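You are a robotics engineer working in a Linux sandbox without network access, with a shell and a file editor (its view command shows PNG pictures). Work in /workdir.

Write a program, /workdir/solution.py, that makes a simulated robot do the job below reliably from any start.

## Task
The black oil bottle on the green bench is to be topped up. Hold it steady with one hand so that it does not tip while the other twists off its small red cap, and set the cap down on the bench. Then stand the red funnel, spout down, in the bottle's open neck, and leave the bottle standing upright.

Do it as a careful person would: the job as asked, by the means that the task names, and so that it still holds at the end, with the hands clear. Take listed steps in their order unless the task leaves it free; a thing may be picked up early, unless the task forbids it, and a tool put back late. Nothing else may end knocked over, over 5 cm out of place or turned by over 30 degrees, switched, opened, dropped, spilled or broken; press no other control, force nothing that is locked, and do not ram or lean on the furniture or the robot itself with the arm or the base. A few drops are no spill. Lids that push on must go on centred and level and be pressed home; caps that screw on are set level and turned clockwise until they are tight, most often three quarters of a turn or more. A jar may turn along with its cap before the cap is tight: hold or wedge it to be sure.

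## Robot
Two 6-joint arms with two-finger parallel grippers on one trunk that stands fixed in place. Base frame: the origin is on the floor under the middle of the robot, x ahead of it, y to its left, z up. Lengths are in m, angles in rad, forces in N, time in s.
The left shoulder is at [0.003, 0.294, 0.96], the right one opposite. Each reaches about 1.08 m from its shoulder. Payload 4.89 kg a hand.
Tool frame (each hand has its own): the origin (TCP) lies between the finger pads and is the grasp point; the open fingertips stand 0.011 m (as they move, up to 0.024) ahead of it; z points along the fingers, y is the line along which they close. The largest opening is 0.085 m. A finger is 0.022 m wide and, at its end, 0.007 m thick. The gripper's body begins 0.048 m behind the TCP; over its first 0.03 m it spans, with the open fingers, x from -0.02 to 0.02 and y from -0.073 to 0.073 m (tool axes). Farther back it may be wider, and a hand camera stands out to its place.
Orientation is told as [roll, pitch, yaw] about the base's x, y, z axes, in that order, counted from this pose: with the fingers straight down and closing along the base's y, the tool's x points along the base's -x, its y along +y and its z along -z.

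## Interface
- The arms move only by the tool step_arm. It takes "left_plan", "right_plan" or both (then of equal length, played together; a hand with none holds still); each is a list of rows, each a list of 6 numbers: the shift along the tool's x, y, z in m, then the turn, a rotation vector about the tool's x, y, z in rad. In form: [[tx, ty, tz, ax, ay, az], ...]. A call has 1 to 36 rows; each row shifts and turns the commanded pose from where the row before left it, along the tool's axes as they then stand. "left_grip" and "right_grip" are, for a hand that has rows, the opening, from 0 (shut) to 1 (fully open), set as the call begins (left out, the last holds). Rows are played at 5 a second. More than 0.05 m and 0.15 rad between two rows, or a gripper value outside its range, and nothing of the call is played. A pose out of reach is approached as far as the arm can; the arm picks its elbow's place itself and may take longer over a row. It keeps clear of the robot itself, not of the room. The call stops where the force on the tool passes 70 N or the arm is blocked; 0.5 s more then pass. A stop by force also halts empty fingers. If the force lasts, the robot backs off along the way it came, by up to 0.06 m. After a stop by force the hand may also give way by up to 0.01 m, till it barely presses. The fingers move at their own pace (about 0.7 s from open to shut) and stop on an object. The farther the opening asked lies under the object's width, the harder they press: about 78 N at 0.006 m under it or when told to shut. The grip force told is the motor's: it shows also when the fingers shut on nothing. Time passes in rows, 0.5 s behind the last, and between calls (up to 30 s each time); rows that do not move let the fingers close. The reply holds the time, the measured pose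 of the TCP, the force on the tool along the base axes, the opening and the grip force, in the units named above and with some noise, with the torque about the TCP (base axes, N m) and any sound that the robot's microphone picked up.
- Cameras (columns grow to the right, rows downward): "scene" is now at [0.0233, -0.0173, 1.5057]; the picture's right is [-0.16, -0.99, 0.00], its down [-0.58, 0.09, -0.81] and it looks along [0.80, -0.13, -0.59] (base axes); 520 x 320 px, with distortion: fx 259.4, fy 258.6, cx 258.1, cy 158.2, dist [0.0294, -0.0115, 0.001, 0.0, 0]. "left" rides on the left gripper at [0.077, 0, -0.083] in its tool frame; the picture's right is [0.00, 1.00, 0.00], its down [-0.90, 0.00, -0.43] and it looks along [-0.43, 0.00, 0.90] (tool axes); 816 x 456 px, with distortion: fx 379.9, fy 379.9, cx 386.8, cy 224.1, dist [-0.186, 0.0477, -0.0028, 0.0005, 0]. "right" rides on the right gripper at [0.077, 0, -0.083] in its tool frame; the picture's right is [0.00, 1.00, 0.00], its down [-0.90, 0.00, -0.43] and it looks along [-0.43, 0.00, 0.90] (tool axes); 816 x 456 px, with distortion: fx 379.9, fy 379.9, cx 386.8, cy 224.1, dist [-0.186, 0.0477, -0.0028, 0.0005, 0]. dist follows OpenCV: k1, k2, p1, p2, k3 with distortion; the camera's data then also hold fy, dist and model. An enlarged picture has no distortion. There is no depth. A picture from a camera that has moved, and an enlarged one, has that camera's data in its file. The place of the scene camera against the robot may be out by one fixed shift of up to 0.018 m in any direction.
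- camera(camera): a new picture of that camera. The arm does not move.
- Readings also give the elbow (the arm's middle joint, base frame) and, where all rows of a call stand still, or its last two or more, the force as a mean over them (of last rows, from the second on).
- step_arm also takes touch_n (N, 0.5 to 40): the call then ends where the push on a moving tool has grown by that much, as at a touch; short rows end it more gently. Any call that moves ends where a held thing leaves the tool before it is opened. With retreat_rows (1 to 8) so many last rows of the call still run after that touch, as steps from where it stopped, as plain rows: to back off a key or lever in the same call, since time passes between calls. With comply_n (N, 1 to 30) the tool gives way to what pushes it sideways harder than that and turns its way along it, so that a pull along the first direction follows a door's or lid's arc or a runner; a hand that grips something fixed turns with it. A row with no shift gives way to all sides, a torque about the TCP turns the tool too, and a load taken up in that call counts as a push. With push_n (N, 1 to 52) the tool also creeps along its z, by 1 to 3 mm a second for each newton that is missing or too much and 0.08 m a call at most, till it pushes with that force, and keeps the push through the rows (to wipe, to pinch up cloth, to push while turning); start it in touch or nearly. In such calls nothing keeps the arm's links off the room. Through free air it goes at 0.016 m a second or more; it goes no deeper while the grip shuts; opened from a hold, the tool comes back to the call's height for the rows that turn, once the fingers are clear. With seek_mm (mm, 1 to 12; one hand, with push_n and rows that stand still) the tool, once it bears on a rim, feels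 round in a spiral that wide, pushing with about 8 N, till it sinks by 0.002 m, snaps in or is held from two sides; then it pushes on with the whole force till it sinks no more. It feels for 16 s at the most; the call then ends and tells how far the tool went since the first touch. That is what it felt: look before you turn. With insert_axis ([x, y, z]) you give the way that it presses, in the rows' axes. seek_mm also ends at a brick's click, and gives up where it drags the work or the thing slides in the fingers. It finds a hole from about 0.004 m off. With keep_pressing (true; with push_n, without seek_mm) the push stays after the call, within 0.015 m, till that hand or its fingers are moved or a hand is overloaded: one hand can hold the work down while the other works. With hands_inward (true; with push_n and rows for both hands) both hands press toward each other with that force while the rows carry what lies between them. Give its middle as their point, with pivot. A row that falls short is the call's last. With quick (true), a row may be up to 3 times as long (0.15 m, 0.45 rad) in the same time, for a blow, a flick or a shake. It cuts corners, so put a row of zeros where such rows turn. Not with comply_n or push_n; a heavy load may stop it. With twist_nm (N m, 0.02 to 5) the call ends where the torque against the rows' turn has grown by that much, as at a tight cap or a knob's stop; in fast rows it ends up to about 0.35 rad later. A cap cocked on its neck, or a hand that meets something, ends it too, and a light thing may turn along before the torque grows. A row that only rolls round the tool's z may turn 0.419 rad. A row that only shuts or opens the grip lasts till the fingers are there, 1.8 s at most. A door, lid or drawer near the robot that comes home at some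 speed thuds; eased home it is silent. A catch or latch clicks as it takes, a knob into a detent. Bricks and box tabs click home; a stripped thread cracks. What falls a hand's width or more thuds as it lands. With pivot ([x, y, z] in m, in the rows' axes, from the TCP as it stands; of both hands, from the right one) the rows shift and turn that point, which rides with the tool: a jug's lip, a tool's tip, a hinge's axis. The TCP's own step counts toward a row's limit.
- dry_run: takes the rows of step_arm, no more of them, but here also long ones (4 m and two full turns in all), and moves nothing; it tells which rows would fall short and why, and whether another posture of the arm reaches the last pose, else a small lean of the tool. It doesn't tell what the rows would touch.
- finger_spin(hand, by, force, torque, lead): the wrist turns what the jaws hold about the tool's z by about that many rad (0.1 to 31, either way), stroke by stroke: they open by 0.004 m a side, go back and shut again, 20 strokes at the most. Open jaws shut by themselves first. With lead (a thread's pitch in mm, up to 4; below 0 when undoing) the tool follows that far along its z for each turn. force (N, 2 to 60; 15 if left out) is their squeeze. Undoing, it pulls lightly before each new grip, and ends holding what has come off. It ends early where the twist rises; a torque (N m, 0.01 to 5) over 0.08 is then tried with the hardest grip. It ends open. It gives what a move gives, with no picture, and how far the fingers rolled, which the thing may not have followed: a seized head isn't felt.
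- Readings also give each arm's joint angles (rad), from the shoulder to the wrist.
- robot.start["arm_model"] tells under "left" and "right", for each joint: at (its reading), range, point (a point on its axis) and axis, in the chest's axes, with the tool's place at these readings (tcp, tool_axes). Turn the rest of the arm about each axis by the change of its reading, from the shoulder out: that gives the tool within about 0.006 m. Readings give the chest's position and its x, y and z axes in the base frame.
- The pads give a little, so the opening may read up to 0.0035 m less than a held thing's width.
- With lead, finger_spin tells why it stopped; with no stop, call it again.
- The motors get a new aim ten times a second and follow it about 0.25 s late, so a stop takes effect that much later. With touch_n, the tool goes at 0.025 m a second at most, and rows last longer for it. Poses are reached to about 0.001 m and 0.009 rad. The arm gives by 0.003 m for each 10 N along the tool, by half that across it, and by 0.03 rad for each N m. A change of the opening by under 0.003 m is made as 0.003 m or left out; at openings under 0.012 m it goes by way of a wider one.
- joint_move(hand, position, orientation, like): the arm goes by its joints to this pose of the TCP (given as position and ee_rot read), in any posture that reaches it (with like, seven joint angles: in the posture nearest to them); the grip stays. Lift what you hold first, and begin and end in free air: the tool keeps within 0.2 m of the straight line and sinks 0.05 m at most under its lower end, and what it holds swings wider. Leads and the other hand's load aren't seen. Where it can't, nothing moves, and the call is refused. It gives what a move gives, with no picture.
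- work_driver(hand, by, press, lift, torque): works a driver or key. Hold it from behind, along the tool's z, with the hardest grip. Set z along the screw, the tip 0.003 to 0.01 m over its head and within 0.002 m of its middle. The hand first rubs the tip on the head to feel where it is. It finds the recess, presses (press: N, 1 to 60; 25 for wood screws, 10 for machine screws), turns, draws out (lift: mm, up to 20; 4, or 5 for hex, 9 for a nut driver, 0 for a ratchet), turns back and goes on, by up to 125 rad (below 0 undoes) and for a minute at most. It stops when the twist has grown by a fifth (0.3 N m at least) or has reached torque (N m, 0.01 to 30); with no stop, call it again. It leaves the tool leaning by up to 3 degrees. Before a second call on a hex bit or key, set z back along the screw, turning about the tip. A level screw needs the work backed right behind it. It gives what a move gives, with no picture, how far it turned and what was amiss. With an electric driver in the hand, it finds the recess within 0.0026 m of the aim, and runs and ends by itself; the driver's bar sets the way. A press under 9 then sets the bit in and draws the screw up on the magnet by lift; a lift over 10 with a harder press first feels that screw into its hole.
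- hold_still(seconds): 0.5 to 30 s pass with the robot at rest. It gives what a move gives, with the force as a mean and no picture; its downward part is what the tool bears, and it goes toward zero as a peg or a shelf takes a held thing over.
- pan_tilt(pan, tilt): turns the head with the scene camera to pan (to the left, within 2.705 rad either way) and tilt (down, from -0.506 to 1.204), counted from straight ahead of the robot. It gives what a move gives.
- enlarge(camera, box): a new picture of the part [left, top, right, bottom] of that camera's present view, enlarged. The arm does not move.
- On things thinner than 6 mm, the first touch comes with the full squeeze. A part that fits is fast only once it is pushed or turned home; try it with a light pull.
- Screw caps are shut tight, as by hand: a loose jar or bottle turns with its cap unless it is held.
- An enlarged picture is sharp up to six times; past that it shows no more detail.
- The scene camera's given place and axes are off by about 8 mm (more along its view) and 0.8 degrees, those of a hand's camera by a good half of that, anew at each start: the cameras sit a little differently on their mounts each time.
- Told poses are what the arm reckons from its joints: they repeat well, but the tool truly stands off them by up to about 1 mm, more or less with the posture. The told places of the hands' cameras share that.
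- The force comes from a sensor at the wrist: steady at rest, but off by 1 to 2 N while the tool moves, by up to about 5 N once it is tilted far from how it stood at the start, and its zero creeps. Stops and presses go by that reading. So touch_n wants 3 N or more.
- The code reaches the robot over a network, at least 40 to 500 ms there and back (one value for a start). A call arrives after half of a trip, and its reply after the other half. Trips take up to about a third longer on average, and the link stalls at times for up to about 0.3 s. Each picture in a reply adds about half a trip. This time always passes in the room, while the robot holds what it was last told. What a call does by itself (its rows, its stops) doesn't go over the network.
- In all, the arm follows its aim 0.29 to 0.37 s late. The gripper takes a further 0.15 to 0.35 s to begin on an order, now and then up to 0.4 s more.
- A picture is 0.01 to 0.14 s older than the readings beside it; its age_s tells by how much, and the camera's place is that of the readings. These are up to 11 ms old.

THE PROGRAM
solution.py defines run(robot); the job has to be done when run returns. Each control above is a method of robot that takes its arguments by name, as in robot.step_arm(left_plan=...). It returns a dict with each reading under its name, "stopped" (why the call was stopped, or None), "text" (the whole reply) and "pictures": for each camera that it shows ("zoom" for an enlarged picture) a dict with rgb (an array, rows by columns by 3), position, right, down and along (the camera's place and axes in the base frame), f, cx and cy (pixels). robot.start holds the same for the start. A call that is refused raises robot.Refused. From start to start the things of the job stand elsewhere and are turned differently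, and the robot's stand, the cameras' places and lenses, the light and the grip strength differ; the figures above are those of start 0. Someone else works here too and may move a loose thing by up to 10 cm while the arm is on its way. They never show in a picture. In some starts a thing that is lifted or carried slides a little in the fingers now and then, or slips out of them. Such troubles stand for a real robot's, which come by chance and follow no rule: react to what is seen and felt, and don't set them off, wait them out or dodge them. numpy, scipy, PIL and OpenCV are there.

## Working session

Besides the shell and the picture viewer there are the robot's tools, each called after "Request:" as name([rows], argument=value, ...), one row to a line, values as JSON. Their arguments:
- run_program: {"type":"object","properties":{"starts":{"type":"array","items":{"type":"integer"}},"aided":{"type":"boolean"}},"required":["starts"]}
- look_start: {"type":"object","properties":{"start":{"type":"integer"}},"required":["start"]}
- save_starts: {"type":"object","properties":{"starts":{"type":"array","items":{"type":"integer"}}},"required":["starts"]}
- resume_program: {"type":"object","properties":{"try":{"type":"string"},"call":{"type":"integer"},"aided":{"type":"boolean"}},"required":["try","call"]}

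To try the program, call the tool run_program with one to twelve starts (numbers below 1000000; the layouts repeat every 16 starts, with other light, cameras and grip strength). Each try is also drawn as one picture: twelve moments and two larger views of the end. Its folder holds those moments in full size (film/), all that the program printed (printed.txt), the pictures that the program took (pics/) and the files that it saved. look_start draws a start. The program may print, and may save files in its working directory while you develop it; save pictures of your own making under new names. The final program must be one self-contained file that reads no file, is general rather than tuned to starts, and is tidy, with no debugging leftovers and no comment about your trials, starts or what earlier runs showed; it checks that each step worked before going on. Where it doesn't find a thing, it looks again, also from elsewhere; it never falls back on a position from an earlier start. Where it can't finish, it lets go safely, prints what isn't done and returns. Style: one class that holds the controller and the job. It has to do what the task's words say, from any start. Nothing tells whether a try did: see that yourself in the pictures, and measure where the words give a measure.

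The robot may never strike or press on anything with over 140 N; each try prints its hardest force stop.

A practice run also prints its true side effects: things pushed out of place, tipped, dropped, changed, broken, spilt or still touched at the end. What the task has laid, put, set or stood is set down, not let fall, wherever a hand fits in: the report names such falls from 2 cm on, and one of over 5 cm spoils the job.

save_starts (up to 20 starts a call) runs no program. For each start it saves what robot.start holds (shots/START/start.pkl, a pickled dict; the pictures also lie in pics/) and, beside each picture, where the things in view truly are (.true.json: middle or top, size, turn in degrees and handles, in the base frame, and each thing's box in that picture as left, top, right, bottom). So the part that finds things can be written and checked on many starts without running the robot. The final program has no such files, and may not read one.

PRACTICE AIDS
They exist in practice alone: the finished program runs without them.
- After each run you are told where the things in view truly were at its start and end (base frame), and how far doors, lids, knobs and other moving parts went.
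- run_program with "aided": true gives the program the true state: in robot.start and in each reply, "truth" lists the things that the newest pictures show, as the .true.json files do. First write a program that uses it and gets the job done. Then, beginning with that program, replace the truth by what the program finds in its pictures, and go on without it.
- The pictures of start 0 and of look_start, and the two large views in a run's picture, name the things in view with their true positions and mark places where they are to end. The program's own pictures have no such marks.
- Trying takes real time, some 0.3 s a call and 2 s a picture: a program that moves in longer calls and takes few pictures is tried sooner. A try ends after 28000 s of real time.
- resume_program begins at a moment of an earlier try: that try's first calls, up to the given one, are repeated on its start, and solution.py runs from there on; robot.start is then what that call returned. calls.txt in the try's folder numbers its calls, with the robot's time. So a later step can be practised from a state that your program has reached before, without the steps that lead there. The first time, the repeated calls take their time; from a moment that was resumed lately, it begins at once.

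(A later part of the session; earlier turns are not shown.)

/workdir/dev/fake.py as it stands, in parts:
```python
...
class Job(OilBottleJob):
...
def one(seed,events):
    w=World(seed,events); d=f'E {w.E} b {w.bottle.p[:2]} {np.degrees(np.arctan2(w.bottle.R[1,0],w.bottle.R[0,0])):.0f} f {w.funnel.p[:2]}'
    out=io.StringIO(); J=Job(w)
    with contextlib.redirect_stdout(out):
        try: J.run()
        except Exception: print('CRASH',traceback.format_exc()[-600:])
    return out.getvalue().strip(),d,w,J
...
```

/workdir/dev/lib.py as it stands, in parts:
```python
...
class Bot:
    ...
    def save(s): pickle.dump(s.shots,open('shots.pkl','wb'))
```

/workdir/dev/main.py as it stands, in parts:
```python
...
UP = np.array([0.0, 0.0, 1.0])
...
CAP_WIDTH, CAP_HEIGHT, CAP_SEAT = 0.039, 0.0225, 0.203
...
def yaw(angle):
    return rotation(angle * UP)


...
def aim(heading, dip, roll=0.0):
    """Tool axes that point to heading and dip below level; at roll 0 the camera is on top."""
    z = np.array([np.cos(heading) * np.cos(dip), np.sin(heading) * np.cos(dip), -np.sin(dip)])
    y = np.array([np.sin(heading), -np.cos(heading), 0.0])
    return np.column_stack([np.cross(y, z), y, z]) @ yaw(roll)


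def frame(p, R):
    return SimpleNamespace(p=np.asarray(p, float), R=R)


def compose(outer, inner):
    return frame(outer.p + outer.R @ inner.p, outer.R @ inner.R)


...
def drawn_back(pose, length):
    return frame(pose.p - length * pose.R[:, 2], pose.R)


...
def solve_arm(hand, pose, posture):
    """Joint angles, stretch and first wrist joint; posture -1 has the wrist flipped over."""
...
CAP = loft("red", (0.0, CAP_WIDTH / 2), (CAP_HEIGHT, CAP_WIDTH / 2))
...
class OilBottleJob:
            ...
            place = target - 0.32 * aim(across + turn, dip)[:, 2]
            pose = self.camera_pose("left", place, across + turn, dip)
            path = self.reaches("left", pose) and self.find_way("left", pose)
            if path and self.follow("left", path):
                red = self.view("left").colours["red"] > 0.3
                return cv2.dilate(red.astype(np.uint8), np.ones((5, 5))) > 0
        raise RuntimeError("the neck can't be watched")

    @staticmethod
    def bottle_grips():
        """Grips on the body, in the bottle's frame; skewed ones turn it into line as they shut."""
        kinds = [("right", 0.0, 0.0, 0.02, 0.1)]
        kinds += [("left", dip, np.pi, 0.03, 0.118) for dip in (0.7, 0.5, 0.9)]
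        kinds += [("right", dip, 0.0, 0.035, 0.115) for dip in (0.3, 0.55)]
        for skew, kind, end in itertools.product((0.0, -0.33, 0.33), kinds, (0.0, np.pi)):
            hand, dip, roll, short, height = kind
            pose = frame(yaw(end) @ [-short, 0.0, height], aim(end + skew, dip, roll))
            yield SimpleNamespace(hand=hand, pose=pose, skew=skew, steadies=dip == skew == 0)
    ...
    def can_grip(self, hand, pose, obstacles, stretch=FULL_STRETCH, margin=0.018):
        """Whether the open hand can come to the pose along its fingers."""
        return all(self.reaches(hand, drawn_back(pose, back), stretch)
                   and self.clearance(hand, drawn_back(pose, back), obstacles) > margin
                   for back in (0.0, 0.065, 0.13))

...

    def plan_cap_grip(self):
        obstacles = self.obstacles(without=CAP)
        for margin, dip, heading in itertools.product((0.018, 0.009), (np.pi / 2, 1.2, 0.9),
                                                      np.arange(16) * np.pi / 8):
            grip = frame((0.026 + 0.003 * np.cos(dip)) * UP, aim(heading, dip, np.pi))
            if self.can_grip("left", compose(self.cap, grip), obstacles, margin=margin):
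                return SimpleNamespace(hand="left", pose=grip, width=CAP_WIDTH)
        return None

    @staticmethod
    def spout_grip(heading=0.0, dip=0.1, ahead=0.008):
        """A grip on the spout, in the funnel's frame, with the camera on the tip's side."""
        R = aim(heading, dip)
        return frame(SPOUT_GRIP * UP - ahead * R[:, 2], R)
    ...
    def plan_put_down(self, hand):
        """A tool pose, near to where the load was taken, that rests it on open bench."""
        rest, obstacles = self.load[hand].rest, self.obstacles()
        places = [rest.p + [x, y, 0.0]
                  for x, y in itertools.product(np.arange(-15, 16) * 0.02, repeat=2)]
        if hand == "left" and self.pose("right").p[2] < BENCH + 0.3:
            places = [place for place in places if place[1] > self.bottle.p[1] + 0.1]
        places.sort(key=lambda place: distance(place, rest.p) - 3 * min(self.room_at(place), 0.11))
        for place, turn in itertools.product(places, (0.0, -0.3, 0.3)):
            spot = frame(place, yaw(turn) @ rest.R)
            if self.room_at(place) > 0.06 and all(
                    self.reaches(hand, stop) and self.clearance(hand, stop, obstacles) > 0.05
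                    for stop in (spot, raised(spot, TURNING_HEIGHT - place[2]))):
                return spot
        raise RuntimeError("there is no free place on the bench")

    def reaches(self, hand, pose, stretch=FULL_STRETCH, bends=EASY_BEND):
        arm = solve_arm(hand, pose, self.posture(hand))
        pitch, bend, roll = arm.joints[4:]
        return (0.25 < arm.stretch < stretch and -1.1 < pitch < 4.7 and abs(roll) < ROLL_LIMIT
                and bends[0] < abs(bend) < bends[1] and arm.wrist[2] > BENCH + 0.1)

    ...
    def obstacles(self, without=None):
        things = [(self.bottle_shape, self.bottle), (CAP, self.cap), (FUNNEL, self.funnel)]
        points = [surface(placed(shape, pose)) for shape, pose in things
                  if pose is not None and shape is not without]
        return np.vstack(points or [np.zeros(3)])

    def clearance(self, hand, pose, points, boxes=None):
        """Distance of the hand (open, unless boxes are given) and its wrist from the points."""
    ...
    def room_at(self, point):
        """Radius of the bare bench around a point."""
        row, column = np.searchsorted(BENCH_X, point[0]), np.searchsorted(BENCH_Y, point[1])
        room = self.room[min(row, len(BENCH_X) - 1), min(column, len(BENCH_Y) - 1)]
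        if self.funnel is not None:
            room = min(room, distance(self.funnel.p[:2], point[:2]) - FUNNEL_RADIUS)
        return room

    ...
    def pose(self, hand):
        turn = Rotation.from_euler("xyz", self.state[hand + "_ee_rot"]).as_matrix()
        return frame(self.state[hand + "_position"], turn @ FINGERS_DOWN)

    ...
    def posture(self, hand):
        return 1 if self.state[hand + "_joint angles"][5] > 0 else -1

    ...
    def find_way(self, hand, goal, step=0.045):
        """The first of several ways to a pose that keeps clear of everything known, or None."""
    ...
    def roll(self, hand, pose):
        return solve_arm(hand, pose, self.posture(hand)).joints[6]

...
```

```bash
cd /workdir && cat dev/fake.py | head -260; ls runs/059_start210 runs/060_start210
```

```text
# kinematic fuzzing of the planners: perfect perception, scripted moves and drops
import sys,time,collections,io,contextlib,traceback; sys.path.insert(0,'dev')
from main import *
np.set_printoptions(precision=3,suppress=True,linewidth=170)
class World:
    class Refused(Exception): pass
    def __init__(s,seed,events):
        s.r=r=np.random.default_rng(seed); s.E=r.choice([.65,.7,.75]); s.events=events
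        s.bottle=standing(s.E+r.uniform(.06,.2),r.uniform(0,.37),r.uniform(-3.14,3.14))
        while True:
            s.funnel=standing(s.E+r.uniform(.08,.215),r.uniform(-.3,-.04))
            if distance(s.funnel.p,s.bottle.p)>.19: break
        s.cap=None; s.P={'left':frame([.364,.136,1.264],FINGERS_DOWN),'right':frame([.369,-.123,1.322],FINGERS_DOWN)}
        s.post={'left':1,'right':1}; s.g={'left':OPEN,'right':OPEN}; s.held={'left':None,'right':None}; s.t=0; s.near=1; s.log=[]
        s.mover=r.choice(['bottle','funnel','open']) if 'move' in events else None; s.drop='drop' in events; s.capdrop='cap' in events
        s.start=s.reply(); s.start['pictures']={'left':None,'right':None}
    def reply(s,stopped=None):
        d={'stopped':stopped,'text':'','t':s.t}
        for h in HANDS:
            with warnings.catch_warnings():
                warnings.simplefilter('ignore'); d[h+'_ee_rot']=Rotation.from_matrix(s.P[h].R@FINGERS_DOWN).as_euler('xyz')
            d[h+'_position']=s.P[h].p.copy(); d[h+'_finger_gap']=s.g[h]; d[h+'_grasp_force']=60 if s.held[h] else 0; d[h+'_joint angles']=solve_arm(h,s.P[h],s.post[h]).joints
        return d
    def free(s,p,others):
        return s.E+.06<p[0]<s.E+.22 and all(o is None or distance(p[:2],o.p[:2])>d for o,d in others)
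    def shove(s,name):
        th=getattr(s,name); other=s.funnel if name=='bottle' else s.bottle
        for _ in range(50):
            a=s.r.uniform(0,6.28); p=th.p+s.r.uniform(.04,.1)*np.array([np.cos(a),np.sin(a),0])
            if s.free(p,[(other,.16),(s.cap,.09)]): setattr(s,name,frame(p,th.R)); s.log.append(f'{name} moved to {p[:2]}'); return
    def step_arm(s,**k):
        h='left' if 'left_plan' in k else 'right'; rows=np.array(k[h+'_plan']); assert 1<=len(rows)<=36,len(rows)
        assert np.linalg.norm(rows[:,:3],axis=1).max()<=.05 and np.linalg.norm(rows[:,3:],axis=1).max()<=.15,(np.linalg.norm(rows[:,:3],axis=1).max(),np.linalg.norm(rows[:,3:],axis=1).max())
        s.t+=len(rows)*.2+1
        if h+'_grip' in k: s.grip(h,k[h+'_grip']*OPEN)
        for row in rows:
            P=compose(s.P[h],frame(row[:3],rotation(row[3:]))); a=solve_arm(h,P,s.post[h]); q=a.joints
            if a.stretch>.816 or not -1.152<q[4]<4.765 or abs(q[6])>3.054 or abs(q[5])>2.65 or abs(q[6]-solve_arm(h,s.P[h],s.post[h]).joints[6])>2:
                s.log.append(f'short {h} {P.p} {np.array(q)} {a.stretch:.3f}'); return s.reply()
            if s.held[h]:
                name,rel=s.held[h]; new=compose(P,rel)
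                if name!='oncap':
                    low=min(p[:,2].min() for _,p in placed({'bottle':BODY,'cap':CAP,'funnel':FUNNEL}[name],new))
                    if 'touch_n' in k and low<BENCH+(.0009 if name=='bottle' else 0) and row[:3]@s.P[h].R[2]<0: return s.reply('touch')
                    setattr(s,name,new)
                if name=='funnel' and s.drop and P.p[2]>(1.09 if 'late' in s.events else .97) and s.r.random()<(.4 if 'late' in s.events else .04) or name=='cap' and s.capdrop and s.r.random()<.1:
                    s.held[h]=None; s.g[h]=0; s.drop=s.capdrop=False
                    for _ in range(500):
                        p=P.p+[*s.r.normal(0,.07,2),0]
                        if s.free(p,[(s.bottle,(.125 if 'late' in s.events else .16) if name=='funnel' else .07),(s.cap if name=='funnel' else s.funnel,.1)]): break
                    setattr(s,name,lying(p[0],p[1],s.r.uniform(0,6.28)) if name=='funnel' and 'stand' not in s.events else standing(*p[:2])); s.log.append(f'{name} dropped at {p[:2]} {getattr(s,name).R[:,2]}'); return s.reply('left the tool')
            s.P[h]=P
            if s.mover in('bottle','funnel') and distance(P.p,getattr(s,s.mover).p+.1*UP)<.2: s.shove(s.mover); s.mover=None
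            if s.mover=='open' and s.held['right'] and s.held['right'][0]=='funnel' and distance(P.p,s.bottle.p+.22*UP)<.2: s.shove('bottle'); s.mover=None
        return s.reply()
    def grip(s,h,g):
        P=s.P[h]; opts=[('funnel',.018,distance(P.p,drawn_back(s.funnel,-SPOUT_GRIP).p)<.02),('funnel',.004,distance(P.p,s.funnel.p+s.funnel.R@[.055,0,.005])<.005),('bottle',.055,distance(P.p,s.bottle.p+.11*UP)<.05),
            ('bottle',.039,s.cap is None and distance(P.p,s.bottle.p+.217*UP)<.012 and P.R[2,2]>-.9),('cap',.039,s.cap is not None and distance(P.p,s.cap.p+.022*UP)<.02)]
        if s.held[h] and g>s.g[h]:
            name=s.held[h][0]; s.held[h]=None
            if name=='funnel' and s.funnel.R[2,2]<-.9:
                off=distance(drawn_back(s.funnel,-.125).p[:2],s.bottle.p[:2]); assert off<.009,off; s.funnel=seated(s.bottle)
        elif not s.held[h]:
            for name,w,near in opts:
                if near and g<w<=s.g[h] and w==.055:
                    d=wrap(2*(np.arctan2(P.R[0,1],-P.R[1,1])-np.arctan2(s.bottle.R[1,0],s.bottle.R[0,0])))/2
                    if abs(d)>.1: s.log.append(f'skew {d:.2f}'); s.skewed=True
                    c=P.p*[1,1,0]+[0,0,BENCH]; s.bottle=frame(c+yaw(d)@(s.bottle.p-c),yaw(d)@s.bottle.R)
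                if near and g<w<=s.g[h]: s.held[h]=(name,compose(inverse(P),getattr(s,name))); s.g[h]=w; return
        if not s.held[h]: s.g[h]=g
    def finger_spin(s,hand,**k):
        s.P[hand]=raised(s.P[hand],.008); s.cap=raised(standing(*s.bottle.p[:2]),CAP_SEAT+.008); s.held[hand]=('cap',compose(inverse(s.P[hand]),s.cap)); s.g[hand]=.039; s.t+=25
        P=s.P[hand]; q=solve_arm(hand,P,1).joints[6]; s.P[hand]=frame(P.p,P.R@yaw(q-s.r.uniform(-2.9,2.9))); s.held[hand]=('cap',compose(inverse(s.P[hand]),s.cap))
        return s.reply('off')
    def joint_move(s,hand,position,orientation,like):
        s.P[hand]=frame(position,Rotation.from_euler('xyz',orientation).as_matrix()@FINGERS_DOWN); s.post[hand]=1 if like[5]>0 else -1; return s.reply()
    def dry_run(s,**k): return {'text':''}
def cp(p): return frame(p.p.copy(),p.R.copy())
class Job(OilBottleJob):
    def picture(s,h): return None
    def calibrate(s,*a): pass
    def view(s,h): return SimpleNamespace(colours={'red':np.zeros((9,9))})
    def fit_bottle(s,*a): s.bottle=cp(s.robot.bottle); return s.bottle
    def find_bottle(s,v): return s.fit_bottle()
    def find_funnel(s,v):
        if 'blind' in s.robot.events:
            if not hasattr(s,'miss'): s.miss=s.robot.r.integers(4)
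            if s.miss: s.miss-=1; return None
            del s.miss
        return cp(s.robot.funnel)
    def find_cap(s,v): return cp(s.robot.cap)
    def track_cap(s): s.cap=cp(s.robot.cap); return s.cap
    def track_funnel(s): s.funnel=cp(s.robot.funnel); return s.funnel
    def centre_on_cap(s): s.measured_foot=s.bottle.p; return s.robot.cap is None
    def track_insertion(s,b):
        if not s.laden('right'): return False
        s.load['right'].pose=s.robot.held['right'][1]; s.fit_bottle(); return True
    def map_bench(s,v):
        x,y=np.meshgrid(BENCH_X,BENCH_Y,indexing='ij'); E=s.robot.E; bare=(x>E)&(x<E+.26)&(y>-.55)&(y<.72)
        if s.robot.cap is not None: bare&=np.hypot(x-s.robot.cap.p[0],y-s.robot.cap.p[1])>.025
        s.room=cv2.distanceTransform(bare.astype(np.uint8),cv2.DIST_L2,5)*.005
def one(seed,events):
    w=World(seed,events); d=f'E {w.E} b {w.bottle.p[:2]} {np.degrees(np.arctan2(w.bottle.R[1,0],w.bottle.R[0,0])):.0f} f {w.funnel.p[:2]}'
    out=io.StringIO(); J=Job(w)
    with contextlib.redirect_stdout(out):
        try: J.run()
        except Exception: print('CRASH',traceback.format_exc()[-600:])
    return out.getvalue().strip(),d,w,J
if __name__=='__main__':
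    a,b=int(sys.argv[1]),int(sys.argv[2]); ev=sys.argv[3:]; C=collections.Counter(); T=[]
    for seed in range(a,b):
        o,d,w,J=one(seed,ev); C[o[:110]]+=1; C['skewed']+=hasattr(w,'skewed'); T.append(w.t)
        if not o.startswith('Done') or any('short' in l for l in w.log): print(seed,d,'|',o[-150:],'|',w.log[-3:],'b',w.bottle.p[:2],flush=True)
    print(C,np.percentile(T,[50,90,100]))
runs/059_start210:
calls.txt
film
film.png
pics
printed.txt
solution.py

runs/060_start210:
calls.txt
film
film.png
log.txt
pics
printed.txt
solution.py
views.pkl
```

```bash
cd /workdir && python3 - <<'E'
from PIL import Image
ims=[Image.open(f'runs/059_start{n}/film.png').convert('RGB').crop((0,603,640,1000)) for n in range(208,220)]
W,H=ims[0].size
sheet=Image.new('RGB',(W*3,H*4))
for i,im in enumerate(ims): sheet.paste(im,((i%3)*W,(i//3)*H))
sheet.save('/tmp/end059.png'); print(sheet.size)
E
cat runs/060_start210/printed.txt | tail -5; cp dev/main_v9.py dev/main.py; (timeout 550 python3 dev/fake.py 0 40 cap | cut -c1-330); cp dev/main_v10.py dev/main.py
```

```text
(1920, 1588)
undone []
0 E 0.75 b [0.848 0.015] -174 f [ 0.94  -0.299] | Not done: set the cap down (it slipped out and could not be taken again). | ['cap dropped at [0.857 0.308] [0. 0. 1.]'] b [0.828 0.235]
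2 E 0.75 b [0.852 0.301] -147 f [ 0.911 -0.111] | Not done: set the cap down (it slipped out and could not be taken again). | ['cap dropped at [0.9  0.22] [0. 0. 1.]'] b [0.832 0.241]
9 E 0.7 b [0.8   0.223] 100 f [ 0.877 -0.062] | Not done: set the cap down (it slipped out and could not be taken again). | ['cap dropped at [0.899 0.22 ] [0. 0. 1.]'] b [0.8   0.223]
13 E 0.75 b [0.93 0.3 ] -86 f [ 0.84  -0.054] | Not done: set the cap down (it slipped out and could not be taken again). | ['skew 0.33', 'cap dropped at [0.929 0.229] [0. 0. 1.]'] b [0.811 0.245]
15 E 0.75 b [0.924 0.127] -164 f [ 0.907 -0.262] | Done: the cap is on the bench and the funnel stands in the upright bottle. | ['cap dropped at [0.858 0.348] [0. 0. 1.]', 'short left [0.84  0.299 1.172] [-0.017  0.935  0.     0.094  1.029  1.571  1.118] 0.816'] b [0.834 0.247]
17 E 0.75 b [0.833 0.206] -47 f [ 0.859 -0.2  ] |  not be cleared (there is no free place on the bench).
Not done: set the cap down, stand the funnel in the neck (there is no free place on the bench). | ['cap dropped at [0.819 0.047] [0. 0. 1.]'] b [0.823 0.206]
18 E 0.75 b [0.91  0.104] -150 f [ 0.961 -0.153] | Not done: set the cap down (it slipped out and could not be taken again). | ['skew -0.33', 'cap dropped at [0.925 0.269] [0. 0. 1.]', 'short left [0.844 0.28  1.173] [0.007 0.984 0.    0.    0.984 1.571 0.611] 0.823'] b [0.827 0.203]
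20 E 0.75 b [0.875 0.045] 8 f [ 0.885 -0.281] | Done: the cap is on the bench and the funnel stands in the upright bottle. | ['cap dropped at [0.958 0.102] [0. 0. 1.]', 'short left [0.817 0.253 1.209] [ 0.043  0.933  0.     0.     0.933  1.571 -2.304] 0.825'] b [0.825 0.225]
22 E 0.75 b [0.838 0.033] 55 f [ 0.912 -0.287] | Done: the cap is on the bench and the funnel stands in the upright bottle. | ['cap dropped at [0.849 0.316] [0. 0. 1.]', 'short left [0.851 0.336 1.172] [-0.063  0.984  0.     0.     0.984  1.571 -0.261] 0.821'] b [0.828 0.233]
23 E 0.65 b [0.8   0.048] -139 f [ 0.757 -0.243] | Not done: set the cap down (it slipped out and could not be taken again). | ['cap dropped at [ 0.776 -0.026] [0. 0. 1.]'] b [0.77  0.068]
24 E 0.7 b [0.817 0.213] 2 f [ 0.856 -0.152] | Not done: set the cap down (it slipped out and could not be taken again). | ['cap dropped at [0.879 0.259] [0. 0. 1.]'] b [0.817 0.213]
27 E 0.65 b [0.754 0.045] -63 f [ 0.731 -0.248] | Not done: set the cap down (it slipped out and could not be taken again). | ['cap dropped at [0.833 0.045] [0. 0. 1.]'] b [0.744 0.045]
28 E 0.7 b [0.884 0.283] -168 f [ 0.787 -0.214] | Done: the cap is on the bench and the funnel stands in the upright bottle. | ['cap dropped at [0.79  0.321] [0. 0. 1.]', 'short left [0.827 0.27  1.192] [0.021 0.956 0.    0.    0.956 1.571 2.196] 0.821'] b [0.824 0.243]
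33 E 0.75 b [0.89  0.336] -88 f [ 0.909 -0.207] | Not done: set the cap down (it slipped out and could not be taken again). | ['cap dropped at [0.891 0.094] [0. 0. 1.]'] b [0.82  0.196]
34 E 0.65 b [0.832 0.09 ] 54 f [ 0.853 -0.124] | Done: the cap is on the bench and the funnel stands in the upright bottle. | ['cap dropped at [0.72  0.231] [0. 0. 1.]', 'short left [0.782 0.15  1.209] [0.183 0.93  0.    0.    0.93  1.571 1.334] 0.822'] b [0.782 0.09 ]
35 E 0.65 b [0.774 0.346] 161 f [ 0.743 -0.3  ] | Not done: set the cap down (it slipped out and could not be taken again). | ['cap dropped at [0.821 0.34 ] [0. 0. 1.]'] b [0.744 0.326]
38 E 0.65 b [0.745 0.267] 48 f [ 0.856 -0.29 ] | Not done: set the cap down (it slipped out and could not be taken again). | ['cap dropped at [0.834 0.33 ] [0. 0. 1.]'] b [0.745 0.267]
Counter({'Done: the cap is on the bench and the funnel stands in the upright bottle.': 28, 'Not done: set the cap down (it slipped out and could not be taken again).': 11, 'skewed': 4, 'The left hand could not be cleared (there is no free place on the bench).\nNot done: set the cap down, stand th': 1}) [163.4  185.22 193.4 ]
```

View /tmp/end059.png

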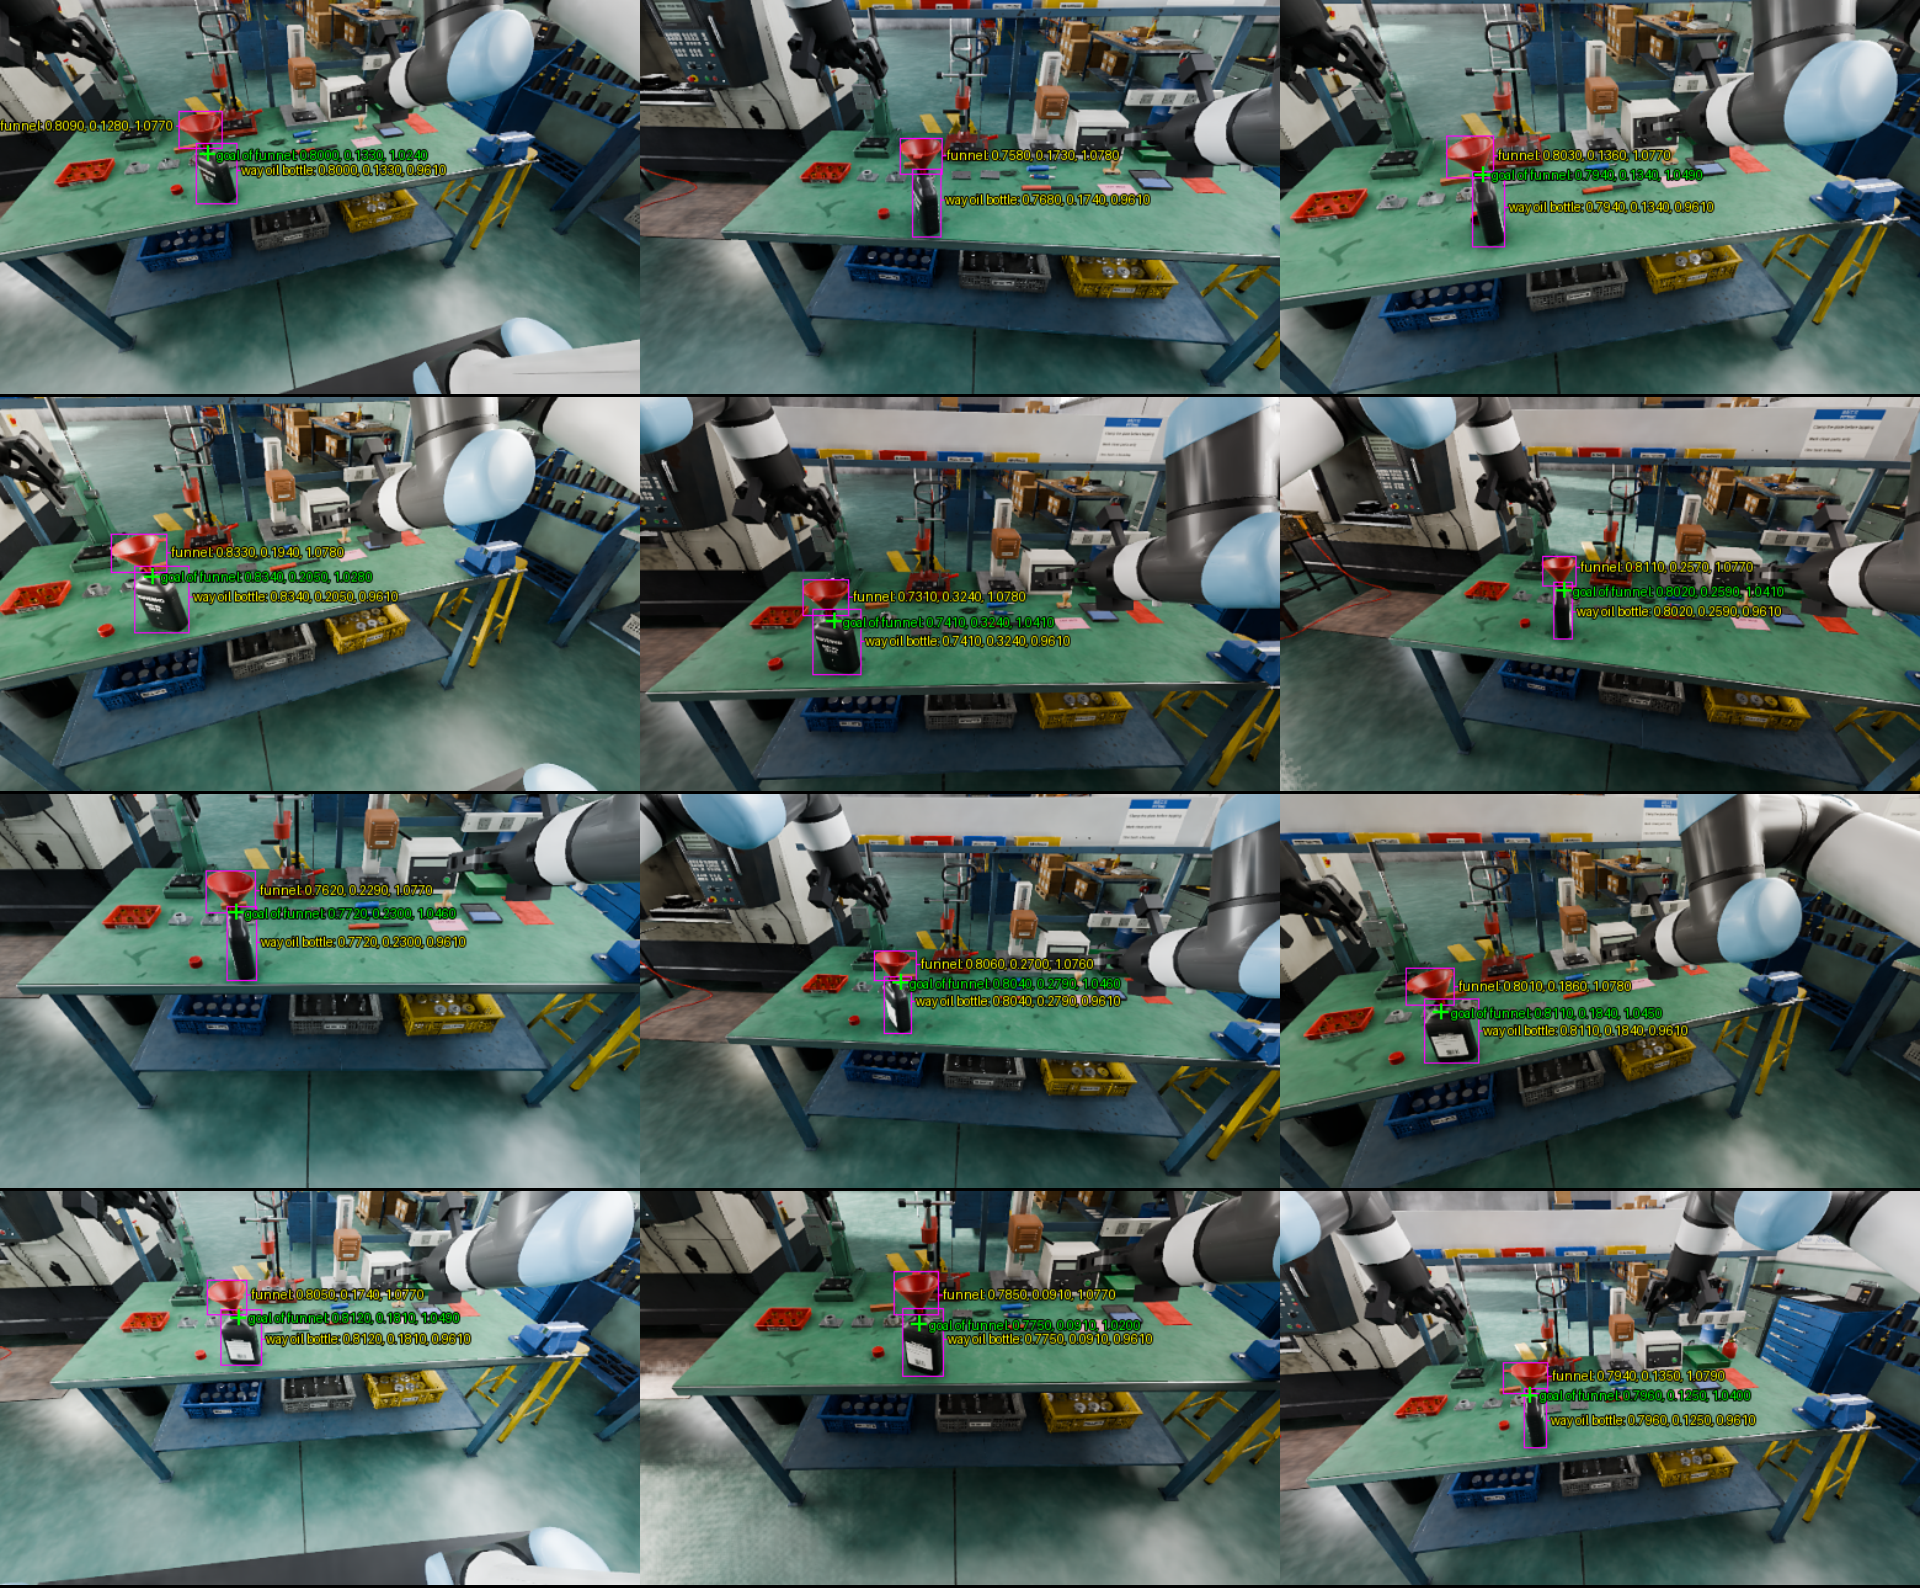

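View /workdir/runs/060_start210/film.png

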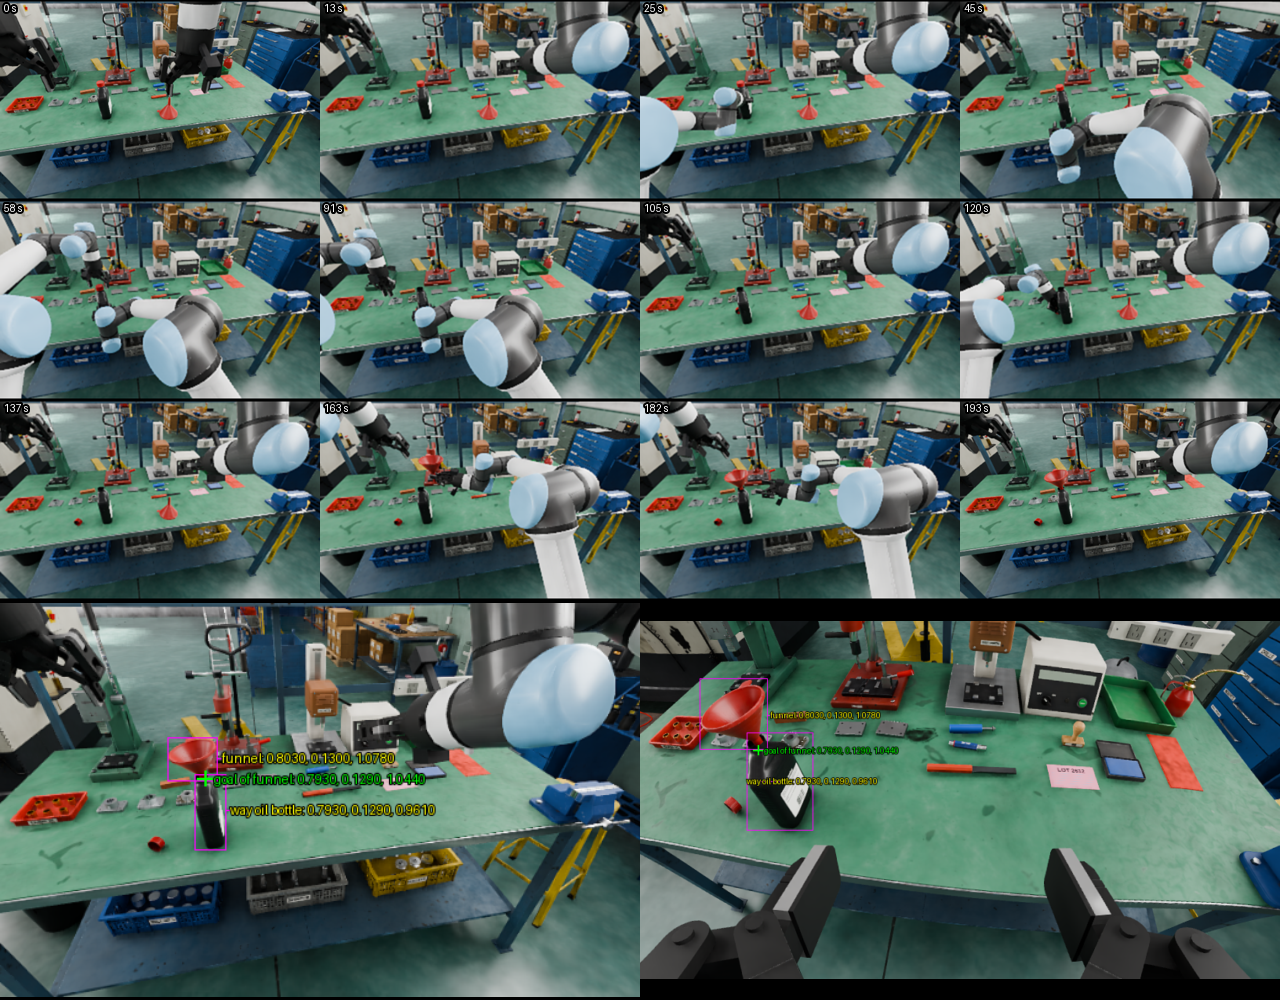

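```bash
cd /workdir && cat > dev/t23.py <<'E'
import sys; sys.path.insert(0,'dev')
import fake, main, numpy as np
from fake import *
orig=Job.plan_cap_grip
def pcg(s):
    g=orig(s)
    if g:
        P=compose(s.cap,g.pose); print('grip',P.p,'z',P.R[:,2],'x',P.R[:,0],'roll',round(s.roll('left',P),2),'clear',round(s.clearance('left',P,s.obstacles(without=CAP)),3),file=sys.stderr)
    return g
Job.plan_cap_grip=pcg
ot=Job.travel
def tr(s,h,goal,step=.045):
    try: return ot(s,h,goal,step)
    except RuntimeError:
        print('noway',h,s.pose(h).p,s.pose(h).R[:,2],'->',goal.p,goal.R[:,2],'load',s.load[h] is not None,np.array(solve_arm(h,goal,s.posture(h)).joints),file=sys.stderr); raise
Job.travel=tr
for seed in map(int,sys.argv[1:]):
    o,d,w,J=one(seed,['cap']); print(seed,d,o,w.log,'b',w.bottle.p,w.bottle.R[:2,0])
E
python3 dev/t23.py 13 17 23
```

```text
13 E 0.75 b [0.93 0.3 ] -86 f [ 0.84  -0.054] Not done: set the cap down, stand the funnel in the neck (the left hand has no clear way). ['skew 0.33', 'cap dropped at [0.929 0.229] [0. 0. 1.]'] b [0.811 0.245 0.851] [0.314 0.95 ]
17 E 0.75 b [0.833 0.206] -47 f [ 0.859 -0.2  ] The left hand could not be cleared (there is no free place on the bench).
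Not done: set the cap down, stand the funnel in the neck (there is no free place on the bench). ['cap dropped at [0.819 0.047] [0. 0. 1.]'] b [0.823 0.206 0.852] [0.407 0.913]
23 E 0.65 b [0.8   0.048] -139 f [ 0.757 -0.243] Not done: set the cap down, stand the funnel in the neck (the left hand has no clear way). ['cap dropped at [ 0.776 -0.026] [0. 0. 1.]'] b [0.77  0.068 0.852] [-0.755 -0.656]grip [0.929 0.229 0.878] z [ 0.238  0.574 -0.783] x [-0.3   -0.724 -0.622] roll 1.37 clear 0.012
noway left [0.552 0.24  1.351] [ 0.365 -0.037 -0.93 ] -> [0.898 0.154 0.98 ] [ 0.238  0.574 -0.783] load False [0.325 1.09  0.    0.463 1.606 2.24  1.485]
grip [0.819 0.047 0.876] z [ 0.  0. -1.] x [-1. -0. -0.] roll 0.3 clear 0.029
grip [ 0.776 -0.026  0.876] z [-0.  0. -1.] x [ 0.383 -0.924 -0.   ] roll 2.36 clear 0.011
noway left [0.552 0.24  1.351] [ 0.365 -0.037 -0.93 ] -> [ 0.776 -0.026  1.006] [-0.  0. -1.] load False [0.398 0.939 0.    0.538 1.476 1.571 2.362]
```

```bash
cd /workdir && for n in 212 219; do echo == $n; cat runs/059_start$n/printed.txt; cut -c1-150 runs/059_start$n/calls.txt | awk 'NR>58' | grep -v camera | grep -v dry_run | head -70; done 2>&1 | cut -c1-140 | head -130
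```

```text
== 212
Done: the cap is on the bench and the funnel stands in the upright bottle.
59 102.3 s step_arm
60 103.8 s step_arm
61 105.7 s step_arm
62 107.1 s step_arm
63 109.0 s step_arm
66 112.8 s step_arm
68 118.5 s step_arm
72 124.6 s step_arm
75 127.5 s step_arm
79 133.8 s step_arm
81 135.3 s step_arm
83 136.8 s step_arm
85 137.9 s step_arm
86 139.4 s step_arm
87 141.0 s step_arm
89 143.0 s step_arm
91 144.9 s step_arm
93 147.9 s step_arm
94 149.2 s step_arm
95 151.0 s step_arm
97 154.2 s step_arm
99 156.0 s step_arm
103 162.5 s step_arm
105 164.2 s step_arm
107 165.9 s step_arm
109 167.0 s step_arm
110 168.7 s step_arm
111 170.2 s step_arm
113 172.3 s step_arm
115 174.2 s step_arm
117 179.8 s step_arm
119 183.3 s step_arm
122 184.9 s step_arm
124 186.1 s step_arm
125 188.6 s step_arm
127 190.6 s step_arm
128 192.2 s step_arm
129 193.5 s step_arm
130 194.8 s step_arm
131 195.9 s step_arm
132 198.3 s step_arm
133 199.7 s step_arm
134 201.0 s step_arm
135 202.3 s step_arm
136 204.3 s step_arm
138 211.1 s step_arm
140 213.2 s step_arm
== 219
Done: the cap is on the bench and the funnel stands in the upright bottle.
62 109.7 s step_arm
64 111.1 s step_arm
66 112.7 s step_arm
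68 113.8 s step_arm
69 115.3 s step_arm
70 116.8 s step_arm
72 118.6 s step_arm
74 120.5 s step_arm
76 125.0 s step_arm
77 126.3 s step_arm
78 128.2 s step_arm
80 133.1 s step_arm
82 134.7 s step_arm
86 143.0 s step_arm
87 145.0 s joint_move
89 148.2 s step_arm
91 153.5 s step_arm
93 155.0 s step_arm
95 156.5 s step_arm
97 157.7 s step_arm
98 159.4 s step_arm
99 160.9 s step_arm
100 162.6 s step_arm
102 166.8 s step_arm
103 169.2 s step_arm
104 170.5 s step_arm
105 172.4 s step_arm
106 174.3 s step_arm
108 177.2 s step_arm
112 184.4 s step_arm
114 186.0 s step_arm
116 187.5 s step_arm
118 188.6 s step_arm
119 190.3 s step_arm
120 191.9 s step_arm
122 193.5 s step_arm
124 195.4 s step_arm
126 199.7 s step_arm
128 205.9 s step_arm
131 207.6 s step_arm
133 208.8 s step_arm
134 211.3 s step_arm
136 212.8 s step_arm
137 214.3 s step_arm
138 215.6 s step_arm
139 216.9 s step_arm
140 218.1 s step_arm
141 219.4 s step_arm
142 220.5 s step_arm
143 221.8 s step_arm
144 222.9 s step_arm
145 224.8 s step_arm
147 228.8 s step_arm
149 230.4 s step_arm
```

```bash
cd /workdir && python3 - <<'E'
s=open('dev/main.py').read()
old=s[s.index("    def plan_cap_grip(self):"):s.index("    @staticmethod\n    def spout_grip")]
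new='''    def plan_cap_grip(self):
        """A grip on the loose cap, as roomy and as steep as can be had, or None."""
        obstacles = self.obstacles(without=CAP)
        for margin, dip, heading in itertools.product((0.018, 0.009), (np.pi / 2, 1.2, 0.9),
                                                      np.arange(16) * np.pi / 8):
            grip = frame((0.026 + 0.003 * np.cos(dip)) * UP, aim(heading, dip, np.pi))
            pose = compose(self.cap, grip)
            if (self.can_grip("left", pose, obstacles, margin=margin)
                    and self.find_way("left", drawn_back(pose, 0.13))):
                return SimpleNamespace(hand="left", pose=grip, width=CAP_WIDTH)
        return None

'''
s=s.replace(old,new)
old='''        for place, turn in itertools.product(places, (0.0, -0.3, 0.3)):
            spot = frame(place, yaw(turn) @ rest.R)
            if self.room_at(place) > 0.06 and all(
                    self.reaches(hand, stop) and self.clearance(hand, stop, obstacles) > 0.05
'''
new='''        for margin, place, turn in itertools.product((0.05, 0.02), places, (0.0, -0.3, 0.3)):
            spot = frame(place, yaw(turn) @ rest.R)
            if self.room_at(place) > 0.06 and all(
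                    self.reaches(hand, stop) and self.clearance(hand, stop, obstacles) > margin
'''
assert old in s
s=s.replace(old,new)
open('dev/main.py','w').write(s)
E
awk 'length>100' dev/main.py; python3 dev/t23.py 13 17 23; nproc
(timeout 560 python3 dev/fake.py 0 40 cap | grep -v '| Done' | cut -c1-260 > /tmp/f1.txt) & (timeout 560 python3 dev/fake.py 40 80 cap | grep -v '| Done' | cut -c1-260 > /tmp/f2.txt) & (timeout 560 python3 dev/fake.py 0 40 move drop | grep -v '| Done' | cut -c1-260 > /tmp/f3.txt) & wait; tail -n 20 /tmp/f1.txt /tmp/f2.txt /tmp/f3.txt
```

```text
13 E 0.75 b [0.93 0.3 ] -86 f [ 0.84  -0.054] Not done: set the cap down (it slipped out and could not be taken again). ['skew 0.33', 'cap dropped at [0.929 0.229] [0. 0. 1.]'] b [0.811 0.245 0.851] [0.314 0.95 ]
17 E 0.75 b [0.833 0.206] -47 f [ 0.859 -0.2  ] Done: the cap is on the bench and the funnel stands in the upright bottle. ['cap dropped at [0.819 0.047] [0. 0. 1.]'] b [0.823 0.206 0.852] [0.407 0.913]
23 E 0.65 b [0.8   0.048] -139 f [ 0.757 -0.243] Not done: set the cap down (it slipped out and could not be taken again). ['cap dropped at [ 0.776 -0.026] [0. 0. 1.]'] b [0.77  0.068 0.852] [-0.755 -0.656]
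2
==> /tmp/f1.txt <==
2 E 0.75 b [0.852 0.301] -147 f [ 0.911 -0.111] | Not done: set the cap down (it slipped out and could not be taken again). | ['cap dropped at [0.9  0.22] [0. 0. 1.]'] b [0.832 0.241]
9 E 0.7 b [0.8   0.223] 100 f [ 0.877 -0.062] | Not done: set the cap down (it slipped out and could not be taken again). | ['cap dropped at [0.899 0.22 ] [0. 0. 1.]'] b [0.8   0.223]
13 E 0.75 b [0.93 0.3 ] -86 f [ 0.84  -0.054] | Not done: set the cap down (it slipped out and could not be taken again). | ['skew 0.33', 'cap dropped at [0.929 0.229] [0. 0. 1.]'] b [0.811 0.245]
23 E 0.65 b [0.8   0.048] -139 f [ 0.757 -0.243] | Not done: set the cap down (it slipped out and could not be taken again). | ['cap dropped at [ 0.776 -0.026] [0. 0. 1.]'] b [0.77  0.068]
24 E 0.7 b [0.817 0.213] 2 f [ 0.856 -0.152] | Not done: set the cap down (it slipped out and could not be taken again). | ['cap dropped at [0.879 0.259] [0. 0. 1.]'] b [0.817 0.213]
27 E 0.65 b [0.754 0.045] -63 f [ 0.731 -0.248] | Not done: set the cap down (it slipped out and could not be taken again). | ['cap dropped at [0.833 0.045] [0. 0. 1.]'] b [0.744 0.045]
33 E 0.75 b [0.89  0.336] -88 f [ 0.909 -0.207] | Not done: set the cap down (it slipped out and could not be taken again). | ['cap dropped at [0.891 0.094] [0. 0. 1.]'] b [0.82  0.196]
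35 E 0.65 b [0.774 0.346] 161 f [ 0.743 -0.3  ] | Not done: set the cap down (it slipped out and could not be taken again). | ['cap dropped at [0.821 0.34 ] [0. 0. 1.]'] b [0.744 0.326]
Counter({'Done: the cap is on the bench and the funnel stands in the upright bottle.': 32, 'Not done: set the cap down (it slipped out and could not be taken again).': 8, 'skewed': 4}) [169.1  185.22 193.4 ]

==> /tmp/f2.txt <==
58 E 0.7 b [0.883 0.09 ] -105 f [ 0.894 -0.263] | Not done: set the cap down (it slipped out and could not be taken again). | ['skew -0.33', 'cap dropped at [0.901 0.187] [0. 0. 1.]'] b [0.799 0.127]
62 E 0.7 b [0.865 0.289] -76 f [ 0.874 -0.059] | Not done: set the cap down (it slipped out and could not be taken again). | ['cap dropped at [0.899 0.156] [0. 0. 1.]'] b [0.805 0.229]
64 E 0.7 b [0.833 0.024] -65 f [ 0.896 -0.278] | Not done: set the cap down (it slipped out and could not be taken again). | ['cap dropped at [0.865 0.19 ] [0. 0. 1.]'] b [0.803 0.144]
67 E 0.75 b [0.828 0.19 ] -73 f [ 0.911 -0.188] | Not done: set the cap down (it slipped out and could not be taken again). | ['cap dropped at [0.893 0.186] [0. 0. 1.]'] b [0.828 0.23 ]
70 E 0.7 b [0.861 0.119] 167 f [ 0.88  -0.181] | Not done: set the cap down (it slipped out and could not be taken again). | ['cap dropped at [0.852 0.081] [0. 0. 1.]'] b [0.801 0.139]
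71 E 0.75 b [0.884 0.282] 48 f [ 0.858 -0.288] | Not done: set the cap down (it slipped out and could not be taken again). | ['cap dropped at [0.847 0.142] [0. 0. 1.]'] b [0.824 0.222]
73 E 0.75 b [0.852 0.099] 175 f [ 0.86  -0.292] | Not done: set the cap down (it slipped out and could not be taken again). | ['cap dropped at [0.949 0.146] [0. 0. 1.]'] b [0.822 0.199]
Counter({'Done: the cap is on the bench and the funnel stands in the upright bottle.': 33, 'Not done: set the cap down (it slipped out and could not be taken again).': 7, 'skewed': 4}) [175.4 181.  190.4]

==> /tmp/f3.txt <==
3 E 0.75 b [0.843 0.296] 30 f [ 0.843 -0.187] | Not done: stand the funnel in the neck (the funnel is out of reach). | ['bottle moved to [0.839 0.25 ]', 'funnel dropped at [ 0.949 -0.125] [-0.361  0.852 -0.38 ]'] b [0.839 0.25 ]
4 E 0.75 b [0.882 0.361] -151 f [ 0.912 -0.202] | Not done: stand the funnel in the neck (the funnel is out of reach). | ['bottle moved to [0.856 0.304]', 'funnel dropped at [0.899 0.037] [ 0.741 -0.553 -0.38 ]'] b [0.826 0.224]
Counter({'Done: the cap is on the bench and the funnel stands in the upright bottle.': 38, 'skewed': 5, 'Not done: stand the funnel in the neck (the funnel is out of reach).': 2}) [200.5  244.04 341.  ]grip [0.819 0.047 0.876] z [ 0.  0. -1.] x [-1. -0. -0.] roll 0.3 clear 0.029
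```

```bash
cd /workdir && cp dev/main.py dev/main_v11.py && cp dev/main.py solution.py && python3 -c "import ast;ast.parse(open('solution.py').read())" && (python3 -m pyflakes solution.py 2>&1 | head -5); md5sum solution.py; wc -l solution.py; grep -nE "open\(|pickle|truth|np\.load|imread|imwrite" solution.py
```

```text
python3.13: No module named pyflakes
f864a9ad217c52ae6fa89844c67a4f4a  solution.py
1165 solution.py
```

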